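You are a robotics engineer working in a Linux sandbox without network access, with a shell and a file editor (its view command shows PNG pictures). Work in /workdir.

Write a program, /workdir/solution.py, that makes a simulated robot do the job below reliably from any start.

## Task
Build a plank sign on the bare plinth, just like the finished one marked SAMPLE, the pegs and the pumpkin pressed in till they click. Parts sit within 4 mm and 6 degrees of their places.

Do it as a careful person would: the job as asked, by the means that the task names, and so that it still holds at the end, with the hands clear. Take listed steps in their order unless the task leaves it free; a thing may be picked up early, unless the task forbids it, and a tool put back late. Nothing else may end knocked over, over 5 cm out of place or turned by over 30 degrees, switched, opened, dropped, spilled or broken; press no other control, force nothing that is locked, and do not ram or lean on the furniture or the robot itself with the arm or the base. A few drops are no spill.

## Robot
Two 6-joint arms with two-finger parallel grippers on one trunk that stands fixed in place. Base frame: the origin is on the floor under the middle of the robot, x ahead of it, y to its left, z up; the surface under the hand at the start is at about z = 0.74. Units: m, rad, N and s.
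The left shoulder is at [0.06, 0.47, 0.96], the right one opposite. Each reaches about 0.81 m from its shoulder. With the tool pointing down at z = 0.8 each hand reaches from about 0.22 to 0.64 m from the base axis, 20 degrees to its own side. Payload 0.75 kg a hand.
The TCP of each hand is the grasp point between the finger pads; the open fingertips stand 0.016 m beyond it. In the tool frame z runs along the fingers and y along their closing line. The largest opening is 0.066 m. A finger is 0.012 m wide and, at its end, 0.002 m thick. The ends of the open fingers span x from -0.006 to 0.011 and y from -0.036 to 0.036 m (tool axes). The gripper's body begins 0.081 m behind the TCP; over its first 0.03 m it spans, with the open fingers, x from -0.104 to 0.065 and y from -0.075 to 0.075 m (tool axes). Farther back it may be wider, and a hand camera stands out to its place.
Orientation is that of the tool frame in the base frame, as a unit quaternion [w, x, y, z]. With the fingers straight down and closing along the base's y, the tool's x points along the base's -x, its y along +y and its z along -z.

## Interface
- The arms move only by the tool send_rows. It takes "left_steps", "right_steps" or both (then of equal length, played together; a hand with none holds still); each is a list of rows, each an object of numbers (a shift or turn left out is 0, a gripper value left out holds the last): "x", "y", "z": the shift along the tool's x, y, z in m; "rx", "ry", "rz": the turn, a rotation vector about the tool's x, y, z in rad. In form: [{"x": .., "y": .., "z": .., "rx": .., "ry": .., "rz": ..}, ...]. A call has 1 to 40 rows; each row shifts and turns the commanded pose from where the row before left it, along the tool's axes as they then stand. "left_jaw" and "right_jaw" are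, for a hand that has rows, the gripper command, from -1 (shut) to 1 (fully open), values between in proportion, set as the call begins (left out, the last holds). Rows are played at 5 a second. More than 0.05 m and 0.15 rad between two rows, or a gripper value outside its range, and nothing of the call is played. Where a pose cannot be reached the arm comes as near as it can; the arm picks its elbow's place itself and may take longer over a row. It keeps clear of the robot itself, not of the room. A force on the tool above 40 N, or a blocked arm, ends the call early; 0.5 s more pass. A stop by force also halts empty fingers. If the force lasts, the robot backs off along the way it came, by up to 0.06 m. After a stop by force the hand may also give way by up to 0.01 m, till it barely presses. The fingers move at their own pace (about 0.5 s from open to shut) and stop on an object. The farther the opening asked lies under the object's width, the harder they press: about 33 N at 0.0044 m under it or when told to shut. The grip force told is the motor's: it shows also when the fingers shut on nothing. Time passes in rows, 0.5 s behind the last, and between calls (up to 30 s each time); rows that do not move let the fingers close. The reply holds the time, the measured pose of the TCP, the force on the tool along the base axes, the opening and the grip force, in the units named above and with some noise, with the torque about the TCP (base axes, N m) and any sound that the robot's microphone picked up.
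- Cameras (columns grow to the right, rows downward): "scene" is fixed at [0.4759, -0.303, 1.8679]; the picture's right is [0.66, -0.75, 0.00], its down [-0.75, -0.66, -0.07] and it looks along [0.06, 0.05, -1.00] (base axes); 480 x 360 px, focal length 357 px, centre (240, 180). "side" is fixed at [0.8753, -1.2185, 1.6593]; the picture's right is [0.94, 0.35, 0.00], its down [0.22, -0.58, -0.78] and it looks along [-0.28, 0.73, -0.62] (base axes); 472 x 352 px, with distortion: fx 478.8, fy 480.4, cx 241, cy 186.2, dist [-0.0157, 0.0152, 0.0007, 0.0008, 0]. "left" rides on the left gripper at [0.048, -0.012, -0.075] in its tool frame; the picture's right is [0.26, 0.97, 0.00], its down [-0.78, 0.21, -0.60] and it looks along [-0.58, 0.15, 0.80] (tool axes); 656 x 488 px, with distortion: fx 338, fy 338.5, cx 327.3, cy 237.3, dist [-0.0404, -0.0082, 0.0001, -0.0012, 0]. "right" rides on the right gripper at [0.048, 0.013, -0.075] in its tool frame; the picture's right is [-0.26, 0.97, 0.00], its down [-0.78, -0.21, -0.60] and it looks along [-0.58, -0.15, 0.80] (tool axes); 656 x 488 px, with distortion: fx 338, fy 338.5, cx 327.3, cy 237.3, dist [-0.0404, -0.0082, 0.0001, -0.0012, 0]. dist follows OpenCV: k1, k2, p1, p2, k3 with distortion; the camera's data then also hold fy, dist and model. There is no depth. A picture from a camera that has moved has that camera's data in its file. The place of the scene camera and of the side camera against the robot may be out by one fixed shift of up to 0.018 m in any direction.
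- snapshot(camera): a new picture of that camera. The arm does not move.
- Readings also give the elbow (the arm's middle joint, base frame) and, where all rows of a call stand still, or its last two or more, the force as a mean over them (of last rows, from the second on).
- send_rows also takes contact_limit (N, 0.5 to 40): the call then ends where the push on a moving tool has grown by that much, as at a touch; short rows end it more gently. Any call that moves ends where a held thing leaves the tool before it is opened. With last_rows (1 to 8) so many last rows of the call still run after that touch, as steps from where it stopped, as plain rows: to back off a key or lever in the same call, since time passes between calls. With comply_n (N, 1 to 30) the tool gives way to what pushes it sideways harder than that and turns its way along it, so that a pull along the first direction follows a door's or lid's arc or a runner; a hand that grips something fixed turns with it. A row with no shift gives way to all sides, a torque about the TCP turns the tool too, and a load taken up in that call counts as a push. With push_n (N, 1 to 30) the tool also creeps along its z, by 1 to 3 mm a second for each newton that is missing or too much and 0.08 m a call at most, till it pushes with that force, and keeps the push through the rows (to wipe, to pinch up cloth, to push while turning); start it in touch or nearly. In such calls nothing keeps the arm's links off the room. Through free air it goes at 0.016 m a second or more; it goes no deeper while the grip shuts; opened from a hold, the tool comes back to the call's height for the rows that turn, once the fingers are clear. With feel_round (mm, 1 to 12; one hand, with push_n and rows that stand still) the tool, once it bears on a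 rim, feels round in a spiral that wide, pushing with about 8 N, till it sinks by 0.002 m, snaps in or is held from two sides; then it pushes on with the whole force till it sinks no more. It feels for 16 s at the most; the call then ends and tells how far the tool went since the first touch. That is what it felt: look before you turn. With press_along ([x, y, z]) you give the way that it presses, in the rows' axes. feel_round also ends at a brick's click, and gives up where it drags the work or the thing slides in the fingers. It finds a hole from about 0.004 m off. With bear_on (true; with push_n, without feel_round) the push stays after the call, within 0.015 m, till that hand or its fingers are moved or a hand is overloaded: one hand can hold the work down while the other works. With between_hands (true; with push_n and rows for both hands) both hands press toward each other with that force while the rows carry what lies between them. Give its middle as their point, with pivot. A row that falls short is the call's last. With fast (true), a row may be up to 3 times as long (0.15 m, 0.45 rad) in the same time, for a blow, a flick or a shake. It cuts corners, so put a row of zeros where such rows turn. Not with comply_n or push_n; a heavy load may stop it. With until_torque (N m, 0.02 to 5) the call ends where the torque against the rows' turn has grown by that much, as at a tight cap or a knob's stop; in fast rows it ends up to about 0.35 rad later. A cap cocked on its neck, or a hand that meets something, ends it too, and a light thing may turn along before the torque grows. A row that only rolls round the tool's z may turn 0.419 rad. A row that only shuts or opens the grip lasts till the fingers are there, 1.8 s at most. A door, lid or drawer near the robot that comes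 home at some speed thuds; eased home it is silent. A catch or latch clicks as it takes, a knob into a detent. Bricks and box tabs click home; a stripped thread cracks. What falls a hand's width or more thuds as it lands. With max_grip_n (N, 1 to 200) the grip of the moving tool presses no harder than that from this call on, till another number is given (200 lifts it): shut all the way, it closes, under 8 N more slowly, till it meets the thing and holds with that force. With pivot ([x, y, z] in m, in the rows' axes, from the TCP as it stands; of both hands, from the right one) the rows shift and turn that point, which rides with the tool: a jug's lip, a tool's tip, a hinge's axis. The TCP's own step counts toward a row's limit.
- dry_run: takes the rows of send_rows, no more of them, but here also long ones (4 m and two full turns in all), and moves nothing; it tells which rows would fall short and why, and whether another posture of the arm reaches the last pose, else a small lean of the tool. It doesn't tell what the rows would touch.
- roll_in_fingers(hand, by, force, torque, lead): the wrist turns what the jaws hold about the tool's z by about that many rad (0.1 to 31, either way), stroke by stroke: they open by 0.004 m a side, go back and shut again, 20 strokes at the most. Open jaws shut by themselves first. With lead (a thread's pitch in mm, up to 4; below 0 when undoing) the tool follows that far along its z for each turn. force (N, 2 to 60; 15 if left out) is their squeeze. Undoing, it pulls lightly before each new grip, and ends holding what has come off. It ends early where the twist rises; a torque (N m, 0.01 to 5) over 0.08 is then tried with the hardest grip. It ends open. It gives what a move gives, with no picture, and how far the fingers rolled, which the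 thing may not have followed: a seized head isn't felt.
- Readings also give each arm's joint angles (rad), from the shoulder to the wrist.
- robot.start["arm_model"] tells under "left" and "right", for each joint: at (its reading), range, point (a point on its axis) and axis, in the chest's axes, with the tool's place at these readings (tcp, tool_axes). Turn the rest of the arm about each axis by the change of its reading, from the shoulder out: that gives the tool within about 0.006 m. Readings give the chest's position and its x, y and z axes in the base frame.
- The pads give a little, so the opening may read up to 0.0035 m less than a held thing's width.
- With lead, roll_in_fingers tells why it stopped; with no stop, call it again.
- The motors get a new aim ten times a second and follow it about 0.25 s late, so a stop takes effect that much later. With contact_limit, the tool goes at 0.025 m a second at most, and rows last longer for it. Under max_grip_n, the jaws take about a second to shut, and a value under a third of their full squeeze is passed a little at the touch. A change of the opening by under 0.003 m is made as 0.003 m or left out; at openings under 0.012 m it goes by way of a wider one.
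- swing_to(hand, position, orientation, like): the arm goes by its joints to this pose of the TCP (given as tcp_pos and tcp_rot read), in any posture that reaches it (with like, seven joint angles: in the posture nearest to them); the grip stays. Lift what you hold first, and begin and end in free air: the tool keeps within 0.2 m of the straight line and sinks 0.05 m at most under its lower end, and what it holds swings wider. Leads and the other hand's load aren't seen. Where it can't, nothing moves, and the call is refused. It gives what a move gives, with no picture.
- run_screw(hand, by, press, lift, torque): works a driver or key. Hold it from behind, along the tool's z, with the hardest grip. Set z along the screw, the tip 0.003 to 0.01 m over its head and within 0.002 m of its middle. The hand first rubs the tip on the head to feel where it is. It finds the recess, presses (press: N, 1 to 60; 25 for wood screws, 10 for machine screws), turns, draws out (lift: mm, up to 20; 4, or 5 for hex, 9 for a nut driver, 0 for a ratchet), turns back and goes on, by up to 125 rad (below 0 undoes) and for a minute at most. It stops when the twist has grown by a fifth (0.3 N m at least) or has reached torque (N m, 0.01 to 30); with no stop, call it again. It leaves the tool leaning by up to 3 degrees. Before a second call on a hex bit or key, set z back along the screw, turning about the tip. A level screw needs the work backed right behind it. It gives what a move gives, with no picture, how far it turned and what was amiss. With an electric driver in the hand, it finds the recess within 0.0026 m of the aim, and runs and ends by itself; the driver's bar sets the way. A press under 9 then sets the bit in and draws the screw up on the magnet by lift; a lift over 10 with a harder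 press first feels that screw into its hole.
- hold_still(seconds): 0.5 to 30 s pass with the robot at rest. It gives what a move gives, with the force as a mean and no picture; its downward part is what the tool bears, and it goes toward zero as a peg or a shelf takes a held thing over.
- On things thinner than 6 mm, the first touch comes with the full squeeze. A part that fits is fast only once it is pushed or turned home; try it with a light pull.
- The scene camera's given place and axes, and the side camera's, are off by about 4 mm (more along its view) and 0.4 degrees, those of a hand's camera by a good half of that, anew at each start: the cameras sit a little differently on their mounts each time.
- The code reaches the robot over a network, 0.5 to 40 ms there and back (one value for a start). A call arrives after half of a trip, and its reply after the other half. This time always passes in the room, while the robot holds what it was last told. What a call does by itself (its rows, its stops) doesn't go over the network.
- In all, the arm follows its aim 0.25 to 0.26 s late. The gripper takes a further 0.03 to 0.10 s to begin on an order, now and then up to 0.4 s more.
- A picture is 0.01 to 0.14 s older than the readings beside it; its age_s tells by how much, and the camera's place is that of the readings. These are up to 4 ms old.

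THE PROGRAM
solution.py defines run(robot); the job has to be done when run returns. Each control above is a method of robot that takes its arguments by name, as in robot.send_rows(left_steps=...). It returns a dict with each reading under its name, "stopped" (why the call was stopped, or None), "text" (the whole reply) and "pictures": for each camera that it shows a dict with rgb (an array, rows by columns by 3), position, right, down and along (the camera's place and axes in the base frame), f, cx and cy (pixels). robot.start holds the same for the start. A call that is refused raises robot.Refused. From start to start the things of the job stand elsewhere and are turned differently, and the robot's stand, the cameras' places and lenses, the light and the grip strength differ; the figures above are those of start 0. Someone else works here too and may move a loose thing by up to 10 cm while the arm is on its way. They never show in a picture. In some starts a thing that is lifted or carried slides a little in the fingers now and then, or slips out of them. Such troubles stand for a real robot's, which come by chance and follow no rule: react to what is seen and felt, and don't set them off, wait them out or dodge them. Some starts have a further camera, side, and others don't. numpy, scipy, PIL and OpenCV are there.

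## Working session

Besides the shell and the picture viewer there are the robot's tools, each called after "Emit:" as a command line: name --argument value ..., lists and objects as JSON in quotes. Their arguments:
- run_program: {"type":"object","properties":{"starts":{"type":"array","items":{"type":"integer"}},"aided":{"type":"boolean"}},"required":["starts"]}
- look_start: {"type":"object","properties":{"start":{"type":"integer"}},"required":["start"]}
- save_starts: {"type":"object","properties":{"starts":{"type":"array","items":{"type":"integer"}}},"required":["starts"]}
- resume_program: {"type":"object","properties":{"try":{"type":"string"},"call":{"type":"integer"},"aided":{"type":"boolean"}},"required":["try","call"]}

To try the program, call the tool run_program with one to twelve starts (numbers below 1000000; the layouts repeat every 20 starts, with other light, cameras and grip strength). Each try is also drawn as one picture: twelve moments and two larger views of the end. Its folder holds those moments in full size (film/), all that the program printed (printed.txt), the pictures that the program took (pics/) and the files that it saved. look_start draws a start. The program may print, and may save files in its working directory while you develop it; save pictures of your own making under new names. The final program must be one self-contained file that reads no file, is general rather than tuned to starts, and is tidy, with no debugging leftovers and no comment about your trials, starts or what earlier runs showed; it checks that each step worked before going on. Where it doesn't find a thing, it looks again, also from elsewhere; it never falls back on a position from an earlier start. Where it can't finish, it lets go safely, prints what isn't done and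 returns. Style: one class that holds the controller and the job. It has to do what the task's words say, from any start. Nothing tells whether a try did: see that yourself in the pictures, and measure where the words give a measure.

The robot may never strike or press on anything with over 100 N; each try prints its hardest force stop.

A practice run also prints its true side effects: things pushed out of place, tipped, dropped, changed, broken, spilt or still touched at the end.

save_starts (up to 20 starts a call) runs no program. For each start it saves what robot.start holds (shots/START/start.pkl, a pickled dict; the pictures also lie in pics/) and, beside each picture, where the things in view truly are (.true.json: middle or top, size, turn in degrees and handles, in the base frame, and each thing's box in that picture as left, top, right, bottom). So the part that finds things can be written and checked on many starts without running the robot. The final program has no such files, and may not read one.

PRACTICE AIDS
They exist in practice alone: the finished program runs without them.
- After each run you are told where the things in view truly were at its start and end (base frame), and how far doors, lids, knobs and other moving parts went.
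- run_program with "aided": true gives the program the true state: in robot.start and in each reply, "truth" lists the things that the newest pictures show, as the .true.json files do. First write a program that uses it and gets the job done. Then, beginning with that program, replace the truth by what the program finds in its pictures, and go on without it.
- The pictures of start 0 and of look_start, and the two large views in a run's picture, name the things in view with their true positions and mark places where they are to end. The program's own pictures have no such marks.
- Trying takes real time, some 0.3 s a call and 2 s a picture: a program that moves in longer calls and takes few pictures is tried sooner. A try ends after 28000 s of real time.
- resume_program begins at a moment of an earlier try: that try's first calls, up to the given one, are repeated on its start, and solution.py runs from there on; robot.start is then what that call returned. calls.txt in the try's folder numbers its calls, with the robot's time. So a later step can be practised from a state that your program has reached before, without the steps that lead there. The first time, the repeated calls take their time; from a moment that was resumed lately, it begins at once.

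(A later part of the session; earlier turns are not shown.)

Emit:
resume_program --try "025_start26" --call 153 --aided true

```text
start 26: the program ran to its end; ended at 624 s after 76 calls; force stops 0; side effects: ps post is still touched; picture: runs/028_start26/film.png
truly, at the start (base frame, m): bare sign plinth middle [0.58, -0.11, 0.753], turned 60.0 degrees; grooved post middle [0.485, -0.361, 0.856], turned -179.0 degrees; grooved post middle [0.487, -0.451, 0.856], turned -89.0 degrees; green plank middle [0.502, 0.213, 0.764], turned -86.0 degrees; orange plank middle [0.606, 0.219, 0.764], turned -86.0 degrees; white plank middle [0.398, 0.206, 0.764], turned -86.0 degrees; red plank middle [0.554, 0.216, 0.764], turned -86.0 degrees; yellow plank middle [0.45, 0.209, 0.764], turned -86.0 degrees; sign cap rail middle [0.32, -0.057, 0.748], turned -123.0 degrees; cream pumpkin peg middle [0.327, -0.254, 0.754], turned 148.0 degrees; cream pumpkin peg middle [0.653, -0.416, 0.754], turned -168.0 degrees; orange wooden pumpkin middle [0.329, -0.537, 0.762], turned -127.0 degrees; post and peg rack middle [0.436, -0.407, 0.758], turned -89.0 degrees; plank rack middle [0.502, 0.213, 0.746], turned -86.0 degrees
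truly, at the end (base frame, m): bare sign plinth middle [0.287, 0.025, 0.753], turned 86.0 degrees; grooved post middle [0.485, -0.361, 0.856], turned -179.0 degrees; grooved post middle [0.272, 0.135, 0.869], turned -94.0 degrees; green plank middle [0.502, 0.213, 0.764], turned -86.0 degrees; orange plank middle [0.606, 0.219, 0.764], turned -86.0 degrees; white plank middle [0.398, 0.206, 0.764], turned -86.0 degrees; red plank middle [0.554, 0.216, 0.764], turned -86.0 degrees; yellow plank middle [0.45, 0.209, 0.764], turned -86.0 degrees; sign cap rail middle [0.511, -0.652, 0.748], turned -180.0 degrees; cream pumpkin peg middle [0.327, -0.254, 0.754], turned 148.0 degrees; cream pumpkin peg middle [0.653, -0.416, 0.754], turned -168.0 degrees; orange wooden pumpkin middle [0.318, 0.108, 0.777], turned -104.0 degrees; plank rack middle [0.502, 0.213, 0.746], turned -86.0 degrees
calls 229 sim 624 real 346 cpu 5
```

```bash
cd /workdir; cat runs/028*/log.txt | grep -v ' see ' | grep -v settle | cut -c1-260 | sed 's/ rot .*//' | tr '\n' ' ' | sed 's/---/\n/g; s/guide [0-9]* f//g'
```

```text
[ 1.255  0.822  0.803  0.038  1.076 -0.302] 
 0 [-1 -1  0] off [0.5 0.4 0. ] plinth [291.1  20.5]    0 miss [ 0.2  1.2 -0.6]    2 miss [5.1 1.  7.5] RESULT depth 0.7    0 miss [-0.9  0.5 -3.8] [ 1.098  0.974  0.525  0.371  1.27  -0.421] 
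 1 [-1  1  0] off [ 1.2 -1.  -0. ] plinth [291.2  20.3]    0 miss [-0.4 -1.  -0. ]    2 miss [ 3.8 -1.3  7.3] RESULT depth 0.8    0 miss [-1.5  0.  -2.7] [ 1.2    0.496  1.518  0.316  0.375 -0.563] 
 2 [ 1 -1  0] off [-1.   0.7  0. ] plinth [291.4  20.3]    0 miss [1.9 0.6 2. ]    2 miss [ 3.8 -0.1  7.3] RESULT depth 0.5    0 miss [-1.9  0.7 -5.1] [ 1.029  0.586  1.38   0.853  0.624 -0.97 ] 
 3 [1 1 0] off [-0.6  0.2  0. ] plinth [291.5  20.2]    0 miss [ 1.  -0.9  2.8]    2 miss [ 2.9 -1.5  7.4] RESULT depth 0.6    0 miss [-1.5  1.5 -7.1] [ 1.242  0.73   1.011  0.09   0.847 -0.342] 
 4 [-1 -1  0] off [-1.  0.  0.] plinth [291.6  20.1]    0 miss [-0.6 -0.2  0.3]    2 miss [ 5.6 -0.5  7.3] RESULT depth 0.8    0 miss [-2.3 -0.1 -5.2] [ 1.083  0.832  0.837  0.46   1.006 -0.522] 
 5 [-1  1  0] off [1.1 0.8 0. ] plinth [291.3  20.1]    0 miss [-0.4  0.3 -0.7]    2 miss [ 4.6 -2.5  7.5] RESULT depth 0.7    0 miss [-1.7  0.5 -5.8] [ 1.182  0.472  1.63   0.794  0.211 -1.044] 
 6 [-1 -1  0] off [1.1 0.9 0. ] plinth [291.3  20.1]    0 miss [ 0.6  0.1 -0.1]    2 miss [-2.7  1.6 -9.7] RESULT depth 17.6    0 miss [-3.   0.3 -7.5] [ 1.02   0.57   1.444  1.011  0.568 -1.124] 
 7 [1 1 0] off [0.7 0.6 0. ] plinth [291.3  20.2]    0 miss [ 1.5 -1.4  2.4]    2 miss [ 3.4 -2.   7.2] RESULT depth 0.7    0 miss [-2.6  1.8 -7.2] [ 1.232  0.685  1.122  0.133  0.716 -0.379] 
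 8 [-1 -1  0] off [-0.2  0.9  0. ] plinth [291.3  20.1]    0 miss [2.2 0.2 1.1] time_s: 543.3 left_tcp_pos: [0.2938, 0.1955, 0.818] left_tcp_rot: [0.224, 0.777, 0.455, -0.374] left_force: [-0.7, 0.4, 0.5] left_mean force: [0.01, -0.03, 0.03] left_wrist_torque: [-0.02, 0.0, -0.04] left_width: 0.0661 left_gripper_force: 0.0 left_joint angles: [0.417, 0.466, 0.0, 2.152, 1.131, 1.0 543.300 RESULT depth 3.4    0 miss [ -5.6  -0.5 -11.7] [ 1.086  0.802  0.917  0.484  0.923 -0.552] 
 9 [-1  1  0] off [ 0.2 -0.5 -0. ] plinth [291.2  20.1]    0 miss [ 1.1 -0.   1.6] time_s: 568.7 left_tcp_pos: [0.2938, 0.1954, 0.818] left_tcp_rot: [0.224, 0.777, 0.455, -0.374] left_force: [1.0, 0.4, 0.0] left_mean force: [-0.01, -0.07, -0.02] left_wrist_torque: [0.03, 0.01, -0.03] left_width: 0.0661 left_gripper_force: 0.0 left_joint angles: [0.417, 0.466, 0.0, 2.152, 1.131, 1. 568.700 RESULT depth 3.8    0 miss [ -7.7   0.1 -11.5] [ 1.19   0.482  1.641  0.833  0.178 -1.082] 
 10 [-1 -1  0] off [ 1.  -1.1 -0. ] plinth [291.1  20.2]    0 miss [0.7 0.5 0.1] time_s: 594.1 left_tcp_pos: [0.2938, 0.1954, 0.818] left_tcp_rot: [0.224, 0.777, 0.455, -0.374] left_force: [-0.7, 0.2, -0.4] left_mean force: [0.02, 0.04, 0.01] left_wrist_torque: [-0.04, -0.01, -0.02] left_width: 0.0661 left_gripper_force: 0.1 left_joint angles: [0.417, 0.466, 0.0, 2.152, 1.131, 1 594.100 RESULT depth 3.7    0 miss [ -7.8   0.5 -12. ] [ 1.031  0.578  1.471  1.067  0.513 -1.181] 
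 11 [1 1 0] off [-0.4  0.4  0. ] plinth [291.   20.1]    0 miss [ 1.  -1.4  0.9] time_s: 621.9 left_tcp_pos: [0.2938, 0.1954, 0.818] left_tcp_rot: [0.224, 0.777, 0.455, -0.374] left_force: [-0.5, 0.2, -0.1] left_mean force: [0.01, 0.05, 0.04] left_wrist_torque: [-0.01, 0.03, 0.0] left_width: 0.0661 left_gripper_force: 0.0 left_joint angles: [0.417, 0.466, 0.0, 2.152, 1.131, 1.04 621.900 RESULT depth 3.4    0 miss [ -4.4   2.5 -11.3] 
```

```bash
cd /workdir && ls && wc -l src/*.py
```

```text
dev
pics
runs
shots
solution.py
src
start0
  182 src/a_geometry.py
  238 src/b_shapes.py
  155 src/c_pictures.py
  145 src/d_state.py
  281 src/e_seeing.py
  246 src/f_moving.py
  150 src/g_survey.py
  198 src/h_planning.py
  211 src/i_handling.py
   49 src/j_job.py
 1855 total
```

```bash
cd /workdir && cat src/a_*.py src/b_*.py
```

```text
"""Builds the plank sign on the bare plinth with two soft arms and their cameras.

A Kalman filter holds the poses of all things and the errors of arms and cameras;
every picture updates it by fitting the things' edges. A small planner picks grasps,
viewpoints and paths from that estimate, and each step is checked before the next.
"""
import itertools
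import re
from types import SimpleNamespace as Record

import cv2
import numpy as np
from scipy.optimize import linear_sum_assignment
from scipy.sparse import csr_matrix
from scipy.sparse.csgraph import dijkstra
from scipy.spatial import ConvexHull
from scipy.spatial.transform import Rotation

X, Y, Z = np.eye(3)
HANDS = ("left", "right")
OTHER = {"left": "right", "right": "left"}
TABLE = 0.74
CELL, MAP_CORNER, MAP_SIZE = 0.004, (0, -0.8), (400, 260)
SLACK = np.array([0.0005] * 3 + [0.002] * 3)
NUDGE = np.array([0.01, 0.01, 0, 0, 0, 0.08])
PLAY = np.array([0.002, 0.002, 0.002, 0.02, 0.02, 0.03])
SLIP = np.array([0.003, 0.0003, 0.003, 0.005, 0.06, 0.005])
TUMBLE = np.array([0.004, 0.004, 0.005, 0.2, 0.2, 0.2])
GOOD_FIT, HOPELESS = 0.7, 20


class Trouble(Exception):
    """A step didn't work."""


def among(thing, things):
    return any(thing is other for other in things)


# ---------------------------------------------------------------- rigid motions

def unit(v):
    v = np.asarray(v, float)
    return v / np.maximum(np.linalg.norm(v, axis=-1, keepdims=True), 1e-12)


def wrap(angle):
    return (angle + np.pi) % (2 * np.pi) - np.pi


def pose(axes=None, place=(0, 0, 0)):
    T = np.eye(4)
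    T[:3, 3] = place
    if axes is not None:
        T[:3, :3] = axes
    return T


def shift(*place):
    return pose(None, np.ravel(place))


def turn(vector, about=(0, 0, 0)):
    R = cv2.Rodrigues(np.asarray(vector, float))[0]
    return pose(R, about - R @ about)


def flat(x, y, yaw, z=TABLE):
    return shift(x, y, z) @ turn(yaw * Z)


def yaw_of(T):
    return np.arctan2(T[1, 0], T[0, 0])


def inv(T):
    return pose(T[:3, :3].T, -T[:3, :3].T @ T[:3, 3])


def move(T, points):
    return np.asarray(points) @ T[:3, :3].T + T[:3, 3]


def twist(v):
    return shift(v[:3]) @ turn(v[3:])


def untwist(T):
    return np.r_[T[:3, 3], Rotation.from_matrix(T[:3, :3]).as_rotvec()]


def between(A, B, part):
    return A @ twist(untwist(inv(A) @ B) * part)


def swing(a, b):
    """The shortest turn, as a rotation vector, from direction a to direction b."""
    axis = np.cross(a, b)
    return unit(axis) * np.arctan2(np.linalg.norm(axis), a @ b)


def adjoint(T):
    R, (x, y, z) = T[:3, :3], T[:3, 3]
    A = np.zeros((6, 6))
    A[:3, :3] = A[3:, 3:] = R
    A[:3, 3:] = np.array([[0, -z, y], [z, 0, -x], [-y, x, 0]]) @ R
    return A


# ---------------------------------------------------------------- arm kinematics

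UPPER_ARM, CRANK, FOREARM, WRIST = np.hypot(0.3, 0.06), np.arctan2(0.06, 0.3), 0.3, 0.1997
FLANGE = turn(np.pi / 2 * Y) @ shift(0, 0, WRIST)
LOWEST = np.array([-2.6, -1.5, 0.42, -2.9, 0.3, -2.95])
HIGHEST = np.array([2.6, 1.15, 2.7, 2.9, 2.0, 2.95])
STIFFNESS = np.array([180, 170, 290, 70, 110, 25])


def links(q):
    """The frames behind each joint, and the tool's, from the shoulder."""
    waist = turn(q[0] * Z)
    upper = waist @ turn((q[1] + CRANK) * Y)
    fore = upper @ shift(0, 0, UPPER_ARM) @ turn((q[2] - CRANK - np.pi / 2) * Y)
    roll = fore @ shift(FOREARM, 0, 0) @ turn(q[3] * X)
    pitch = roll @ turn(q[4] * Y)
    spin = pitch @ turn(q[5] * X)
    return np.array([waist, upper, fore, roll, pitch, spin, spin @ FLANGE])


def screws(frames):
    """The twist about the origin that each joint makes, one column a joint."""
    axes = frames[np.arange(6), :3, [2, 1, 1, 0, 1, 0]]
    return np.vstack([np.cross(frames[:6, :3, 3], axes).T, axes.T])


def angles(T):
    """Joint angles, elbow up, for tool poses from the shoulder; the arm straight if too far."""
    x, y, z = np.moveaxis(T[..., :3, 3] - T[..., :3, 2] * WRIST, -1, 0)
    cosine = (x * x + y * y + z * z - UPPER_ARM ** 2 - FOREARM ** 2) / (2 * UPPER_ARM * FOREARM)
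    bend, waist = np.arccos(np.clip(cosine, -1, 1)), np.arctan2(y, x)
    lean = np.arctan2(np.hypot(x, y), z) - np.arctan2(FOREARM * np.sin(bend), UPPER_ARM + FOREARM * np.cos(bend))
    c, s, up, out = np.cos(waist), np.sin(waist), np.cos(lean + bend), np.sin(lean + bend)
    fore = np.stack([c * out, s * out, up, -s, c, 0 * c, -c * up, -s * up, out], -1)
    M = fore.reshape(fore.shape[:-1] + (3, 3)) @ T[..., :3, :3]
    return np.stack([waist, lean - CRANK, bend + CRANK, np.arctan2(M[..., 1, 2], -M[..., 2, 2]),
                     np.arccos(np.clip(M[..., 0, 2], -1, 1)), np.arctan2(M[..., 0, 1], -M[..., 0, 0])], -1)


def strain(q):
    """How awkward postures are: infinite beyond the joints' limits, small well within them."""
    room = np.minimum(q - LOWEST, HIGHEST - q)
    return np.where((room > 0).all(-1), np.exp(-np.maximum(room, 0) / 0.17) @ (1, 1, 2, 1, 1, 1), np.inf)


def friction(q):
    """How far from each joint its aim has to lie to bear the arm, and within what band of that it sticks."""
    load = 23 * np.sin(q[1] + CRANK) + 13 * np.sin(q[1] + q[2]) + 2
    return np.array([[0, 1.5 - load, -5, 0, 0, 0], [2.5, 4.5 + 0.58 * abs(load), 8, 2, 2, 0]]) / 1000


def pointing(place, heading, tilt=0.0, roll=0.0):
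    """A tool pose with the fingers down, then tilted toward the heading, then rolled."""
    return shift(place) @ turn(heading * Z) @ turn((np.pi - tilt) * Y) @ turn(roll * Z)


def spaced(path, pace):
    """The postures after the first, filled in so that each is one row from the one before."""
    found = []
    for a, b in zip(path, path[1:]):
        count = 1
        while True:
            steps = [a + (b - a) * k / count for k in range(count + 1)]
            tools = np.array([links(q)[6] for q in steps])
            shifts = np.linalg.norm(np.diff(tools[:, :3, 3], axis=0), axis=1)
            turns = np.linalg.norm(np.diff(tools[:, :3, :3], axis=0), axis=(1, 2)) / np.sqrt(2)
            excess = max(shifts.max() / 0.04, turns.max() / 0.12, np.abs(b - a).max() / count / 0.15) / pace
            if excess <= 1:
                break
            count = max(count + 1, int(count * excess))
        found += steps[1:]
    return found


# ---------------------------------------------------------------- shapes

FACES = 14


def solid(points, colour=None):
    """A convex body: its corners and its planes, padded to a fixed count."""
    points = np.asarray(points, float)
    planes = np.unique(np.round(ConvexHull(points).equations, 6) + 0.0, axis=0)
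    planes = np.vstack([planes, np.tile([0, 0, 0, -9.0], (FACES - len(planes), 1))])
    return Record(points=points, planes=planes, colour=colour)


def box(xs, ys, zs, colour=None):
    return solid(list(itertools.product(xs, ys, zs)), colour)


def block(half_x, half_y, low, high, colour=None, x=0, y=0):
    return box((x - half_x, x + half_x), (y - half_y, y + half_y), (low, high), colour)


def drum(radius, low, high, colour):
    return solid([(x, y, z) for x, y in circle(radius * 0.92, 0, 0, 8) for z in (low, high)], colour)


def oblong(half_x, half_y, x=0, y=0):
    return [(x + i * half_x, y + j * half_y) for i, j in ((-1, -1), (1, -1), (1, 1), (-1, 1))]


def circle(radius, x, y, sides=10):
    radius /= np.cos(np.pi / sides)
    steps = np.arange(sides) * 2 * np.pi / sides
    return list(zip(x + radius * np.cos(steps), y + radius * np.sin(steps)))


def rim(outline, z, facing=Z):
    """Edges, as (start, end, normal, normal), round an opening in a level face."""
    return [((*a, z), (*b, z), facing, facing) for a, b in zip(outline, outline[1:] + outline[:1])]


def prism(outline, low, high):
    pairs = list(zip(outline, outline[1:] + outline[:1]))
    sides = [unit([b[1] - a[1], a[0] - b[0], 0]) for a, b in pairs]
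    edges = []
    for i, (a, b) in enumerate(pairs):
        edges += [((*a, high), (*b, high), Z, sides[i]), ((*a, low), (*b, low), -Z, sides[i]),
                  ((*a, low), (*a, high), sides[i - 1], sides[i])]
    return edges


def skin(body, spacing):
    """Points all over a body's surface."""
    found = [body.points]
    for a, b, c in body.points[ConvexHull(body.points).simplices]:
        n = int(max(np.linalg.norm([b - a, c - a, c - b], axis=1)) / spacing * 2) + 1
        i, j = np.triu_indices(n + 1)
        found.append(a + np.outer(i, b - a) / n + np.outer(j - i, c - a) / n)
    found = np.vstack(found)
    first = np.unique(np.round(found / spacing), axis=0, return_index=True)[1]
    return found[np.union1d(first, np.arange(len(body.points)))]


def shape(solids, edges=(), pieces=(), spacing=0.012):
    """What a thing looks like: its sharp edges, or the round pieces it is made of."""
    beads = []
    for number, (a, b, first, second) in enumerate(np.array(edges, float)):
        count = int(np.linalg.norm(b - a) / 0.0015) + 1
        beads += [(*(a + (b - a) * (k + 0.5) / count), *(b - a) / count, *first, *second, number)
                  for k in range(count)]
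    return Record(solids=solids, beads=np.array(beads), pieces=pieces,
                  planes=np.array([body.planes for body in solids]),
                  cloud=np.vstack([skin(body, spacing) for body in solids]))


def knob(radius, half_height, shaft, stem, colour):
    """A pumpkin head on a pointed shaft, about the head's middle."""
    tip = -half_height - shaft
    arc, around = np.linspace(-np.pi / 2, np.pi / 2, 11), np.arange(28) * np.pi / 14
    head = zip(radius * (0.52 + 0.48 * np.cos(arc)), half_height * np.sin(arc))
    pin = zip([0.0011, 0.00265, 0.00265], [tip, tip + 0.007, 0])
    pieces = [np.array([(r * np.cos(a), r * np.sin(a), z) for r, z in line for a in around]) for line in (head, pin)]
    solids = [drum(radius, -half_height, half_height, colour), drum(0.00265, tip, -half_height, "tan"),
              drum(0.002, half_height, half_height + stem, "shade")]
    made = shape(solids, pieces=pieces)
    made.radius, made.tip, made.half_height = radius, tip, half_height
    return made


PLINTH_TOP, SOCKET_X, SOCKET_Y, SOCKET_HALF = 0.026, 0.1, 0.022, 0.0095
POST_TOP, POST_HALF, TENON, TENON_HALF = 0.181, 0.013, 0.022, 0.009
PLANK_HALF, PLANK_HIGH, PLANKS = 0.095, 0.036, 5
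RAIL_HALF, PEG_X, PUMPKIN_AT = 0.008, 0.104, (0.085, -0.026)
RAIL_Z = PLINTH_TOP + POST_TOP + RAIL_HALF
MOUTH = [(0.013, -0.0072), (0.004, -0.0072), (0.004, 0.0072), (0.013, 0.0072)]

PLINTH = shape([block(0.135, 0.05, 0, PLINTH_TOP, "dark")]
               + [block(0.006, 0.006, 0.024, 0.025, "shade", x, SOCKET_Y) for x in (-SOCKET_X, SOCKET_X)],
               prism(oblong(0.135, 0.05), 0, PLINTH_TOP) + rim(circle(0.0032, *PUMPKIN_AT), PLINTH_TOP)
               + [edge for x in (-SOCKET_X, SOCKET_X)
                  for edge in rim(oblong(SOCKET_HALF, SOCKET_HALF, x, SOCKET_Y), PLINTH_TOP)])
PLAIN_POST = shape([block(POST_HALF, POST_HALF, 0, POST_TOP, "dark"), block(TENON_HALF, TENON_HALF, -TENON, 0, "tan")],
                   prism(oblong(POST_HALF, POST_HALF), 0, POST_TOP))
POST = shape(PLAIN_POST.solids,
             prism(oblong(POST_HALF, POST_HALF), 0, POST_TOP)
             + prism(oblong(TENON_HALF, TENON_HALF), -TENON, -0.001)[1::3]
             + prism(oblong(TENON_HALF, TENON_HALF), -TENON, -0.001)[2::3]
             + rim(MOUTH, POST_TOP)[:3] + rim(circle(0.0032, -0.004, 0), POST_TOP)
             + [((POST_HALF, y, 0), (POST_HALF, y, POST_TOP - 0.007), X, X) for y in (-0.0046, 0.0046)])
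PLANK = shape([block(PLANK_HALF, 0.004, 0, PLANK_HIGH)],
              prism(oblong(PLANK_HALF, 0.004), 0, PLANK_HIGH))
RAIL = shape([block(0.125, 0.016, -RAIL_HALF, RAIL_HALF, "dark")],
             prism(oblong(0.125, 0.016), -RAIL_HALF, RAIL_HALF)
             + [edge for x in (-PEG_X, PEG_X) for up in (-1, 1)
                for edge in rim(circle(0.00375, x, 0), up * RAIL_HALF, up * Z)])
PEG = knob(0.0157, 0.0112, 0.034, 0.007, "cream")
PUMPKIN = knob(0.023, 0.0168, 0.0175, 0.011, "orange")
PLANK_RACK = shape([block(0.105, 0.12, 0, 0.013, "tan")], prism(oblong(0.105, 0.12), 0, 0.013))
PLANK_SLOTS = [shift(0, 0.052 * (k - 2), 0.006) for k in range(PLANKS)]
POST_RACK = shape([block(0.1, 0.08, 0, 0.036, "tan")],
                  prism(oblong(0.1, 0.08), 0, 0.036)
                  + [edge for x in (-0.07, 0, 0.07) for edge in rim(circle(0.0035, x, -0.05), 0.036)])
SOCKETS = [shift(-SOCKET_X, SOCKET_Y, PLINTH_TOP), shift(SOCKET_X, SOCKET_Y, PLINTH_TOP) @ turn(np.pi * Z)]
POST_SLOTS = [shift(x, 0.05, 0.036) for x in (-0.045, 0.045)]
SAMPLE = shape([block(0.135, 0.05, 0, PLINTH_TOP, "dark"),
                block(0.125, 0.016, RAIL_Z - RAIL_HALF, RAIL_Z + RAIL_HALF, "dark", y=SOCKET_Y),
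                block(0.088, 0.004, PLINTH_TOP, RAIL_Z, y=SOCKET_Y),
                block(0.019, 0.019, PLINTH_TOP, 0.065, "orange", *PUMPKIN_AT)]
               + [block(POST_HALF, POST_HALF, PLINTH_TOP, RAIL_Z, "dark", x, SOCKET_Y)
                  for x in (-SOCKET_X, SOCKET_X)]
               + [block(0.013, 0.013, RAIL_Z + RAIL_HALF, 0.248, "cream", x, SOCKET_Y) for x in (-PEG_X, PEG_X)],
               prism(oblong(0.135, 0.05), 0, PLINTH_TOP)
               + prism(oblong(0.125, 0.016, y=SOCKET_Y), RAIL_Z - RAIL_HALF, RAIL_Z + RAIL_HALF)
               + [edge for x in (-SOCKET_X, SOCKET_X) for edge in
                  prism(oblong(POST_HALF, POST_HALF, x, SOCKET_Y), PLINTH_TOP, RAIL_Z - RAIL_HALF)[2::3]])


def plank_place(level):
    return shift(0, SOCKET_Y, PLINTH_TOP + level * PLANK_HIGH)


def rests(form):
    """The ways a thing can lie on the table, the usual one first."""
    if form.pieces:
        return [shift(0, 0, form.radius * 0.93) @ turn(-1.47 * Y), shift(0, 0, form.radius * 0.93) @ turn(-Y),
                shift(0, 0, -form.tip)]
    ways = [0 * X]
    if form is POST:
        ways = [untwist(turn(np.pi / 2 * Y) @ turn(k * np.pi / 2 * Z))[3:] for k in range(4)]
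    elif form is PLANK or form is RAIL:
        ways = [0 * X, np.pi / 2 * X]
    return [shift(0, 0, -move(turn(way), form.cloud)[:, 2].min()) @ turn(way) for way in ways]


OPENING, SPARE = 0.066, 0.014
FINGER = shape([solid([(x, y, 0.016) for x in (-0.003, 0.0105) for y in (0, 0.0025)]
                      + [(x, y, -0.045) for x in (-0.031, 0.023) for y in (0, 0.029)]),
                box((-0.031, 0.023), (0, 0.035), (-0.08, -0.045))], spacing=0.005)
PALM = shape([box((-0.037, 0.027), (-0.075, 0.075), (-0.098, -0.076)),
              box((0.03, 0.066), (-0.026, 0.026), (-0.1, -0.073)),
              box((-0.115, -0.037), (-0.027, 0.027), (-0.14, -0.095)),
              box((-0.037, 0.035), (-0.036, 0.036), (-0.225, -0.098))], spacing=0.01)
LOWER_LINK = shape([box((-FOREARM - 0.03, 0.025), (-0.036, 0.036), (-0.036, 0.036))])
UPPER_LINK = shape([box((-0.07, 0.03), (-0.045, 0.045), (-0.12, UPPER_ARM + 0.03))])
PLATFORM = shape([box((-0.4, 0.19), (-0.9, 0.9), (0.7, 0.84))], spacing=1)
ROOM = shape([box((-0.4, 1.5), (-1.2, 1.2), (0.5, TABLE))] + PLATFORM.solids, spacing=1)
BOARD = shape([block(SOCKET_X + POST_HALF, POST_HALF, 0, RAIL_Z, y=SOCKET_Y)], spacing=0.02)
MIRROR = np.diag([1.0, -1, 1, 1])


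def planes_of(placed):
    """The planes, in the base frame, of shapes given with their poses."""
    return np.vstack([form.planes @ inv(T) for form, T in placed])


def heights(points, planes):
    """How far each point lies over each plane of each body."""
    rows = np.float32(planes.reshape(-1, 4))
    return (np.float32(points) @ rows[:, :3].T + rows[:, 3]).reshape(len(points), -1, FACES)


def gap(form, T, planes):
    """How near a shape comes to any of the bodies, up to 0.1 m."""
    points = move(T, form.cloud)
    middle = (points.min(0) + points.max(0)) / 2
    near = heights(middle[None], planes)[0].max(1) < np.linalg.norm(np.ptp(points, axis=0)) / 2 + 0.06
    return min(0.1, heights(points, planes[near]).max(2).min()) if near.any() else 0.1


def grasp(point, closing, approach, tilt, depth, width, cost):
    """A tool pose that pinches a point, depth behind the fingertips, tilted about the closing line."""
    axes = turn(tilt * closing)[:3, :3] @ np.c_[np.cross(closing, approach), closing, approach]
    pinch = np.array([0.0035, 0, 0.016 - depth])
    return Record(T=pose(axes, point) @ shift(-pinch), pinch=pinch, width=width, cost=cost)


def degrees(limit, step):
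    return np.radians(np.arange(-limit, limit + 1, step))


def grasps(form):
    """The ways to take hold of a thing, in its own frame."""
    both, found = (1, -1), []
    if form.pieces:
        for tilt, depth in itertools.product(degrees(140, 10), (0.01, 0.007, 0.004)):
            cost = 0.9 * abs(tilt) + 0.15 * (tilt < 0) - 120 * depth
            for slant in (0, -0.4, 0.4, -0.8, 0.8) if abs(tilt) < 1.5 and depth == 0.007 else (0,):
                _, closing, axis = turn(slant * X)[:3, :3].T
                found.append(grasp(0 * Z, closing, -axis, tilt, depth * form.radius / PEG.radius, 2 * form.radius,
                                   cost + 5 * abs(slant)))
    elif form is POST:
        for closing, tilt, height in itertools.product((Y, -Y, X, -X), degrees(90, 15), (0.166, 0.125, 0.085)):
            found.append(grasp(height * Z, closing, -Z, tilt, 0.016, 2 * POST_HALF, 0.3 * abs(closing[0]) + 4 * height))
    elif form is PLANK:
        for side, tilt, x in itertools.product(both, degrees(30, 10), (0, -0.015, 0.015, -0.03, 0.03)):
            found.append(grasp((x, 0, 0.026), side * Y, -Z, tilt, 0.01, 0.008, 1.5 * abs(tilt) + 20 * abs(x)))
    elif form is RAIL:
        for side, up, tilt, x in itertools.product(both, both, degrees(45, 15), (0, -0.03, 0.03)):
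            for closing, approach, width in ((Y, Z, 0.032), (Z, Y, 0.016)):
                found.append(grasp((x, 0, 0), side * closing, up * approach, tilt, 0.0035 - 0.004 * abs(tilt), width,
                                   0.7 * abs(tilt) + 15 * abs(x)))
    elif form is PLINTH:
        for end, side, tilt in itertools.product(both, both, degrees(40, 10)):
            for closing, wall in ((end * X, 0.135 - SOCKET_X - SOCKET_HALF), (Y, 0.05 - SOCKET_Y - SOCKET_HALF)):
                point = np.array([end * SOCKET_X, SOCKET_Y, PLINTH_TOP - 0.002]) + closing * (SOCKET_HALF + wall / 2)
                found.append(grasp(point, side * closing, -Z, tilt, 0.005 - 0.005 * abs(tilt), wall, abs(tilt)))
    for hold in found:
        points = move(inv(hold.T), form.cloud)
        hold.back = shift(0, 0, min(-0.04, points[np.abs(points[:, 0]) < 0.025, 2].min() - 0.022))
    return found


def approaches(form, hold):
    """Tool poses, and their costs, from which shutting the fingers leads to this grasp."""
    if form.pieces:
        return np.array([turn(roll * Z) @ hold.T for roll in degrees(180, 10)[1:]]), 0
    skews = degrees(0 if form is POST else 32, 4)
    return np.array([hold.T @ turn(skew * X, hold.pinch) for skew in skews]), 4 * np.abs(skews)
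```

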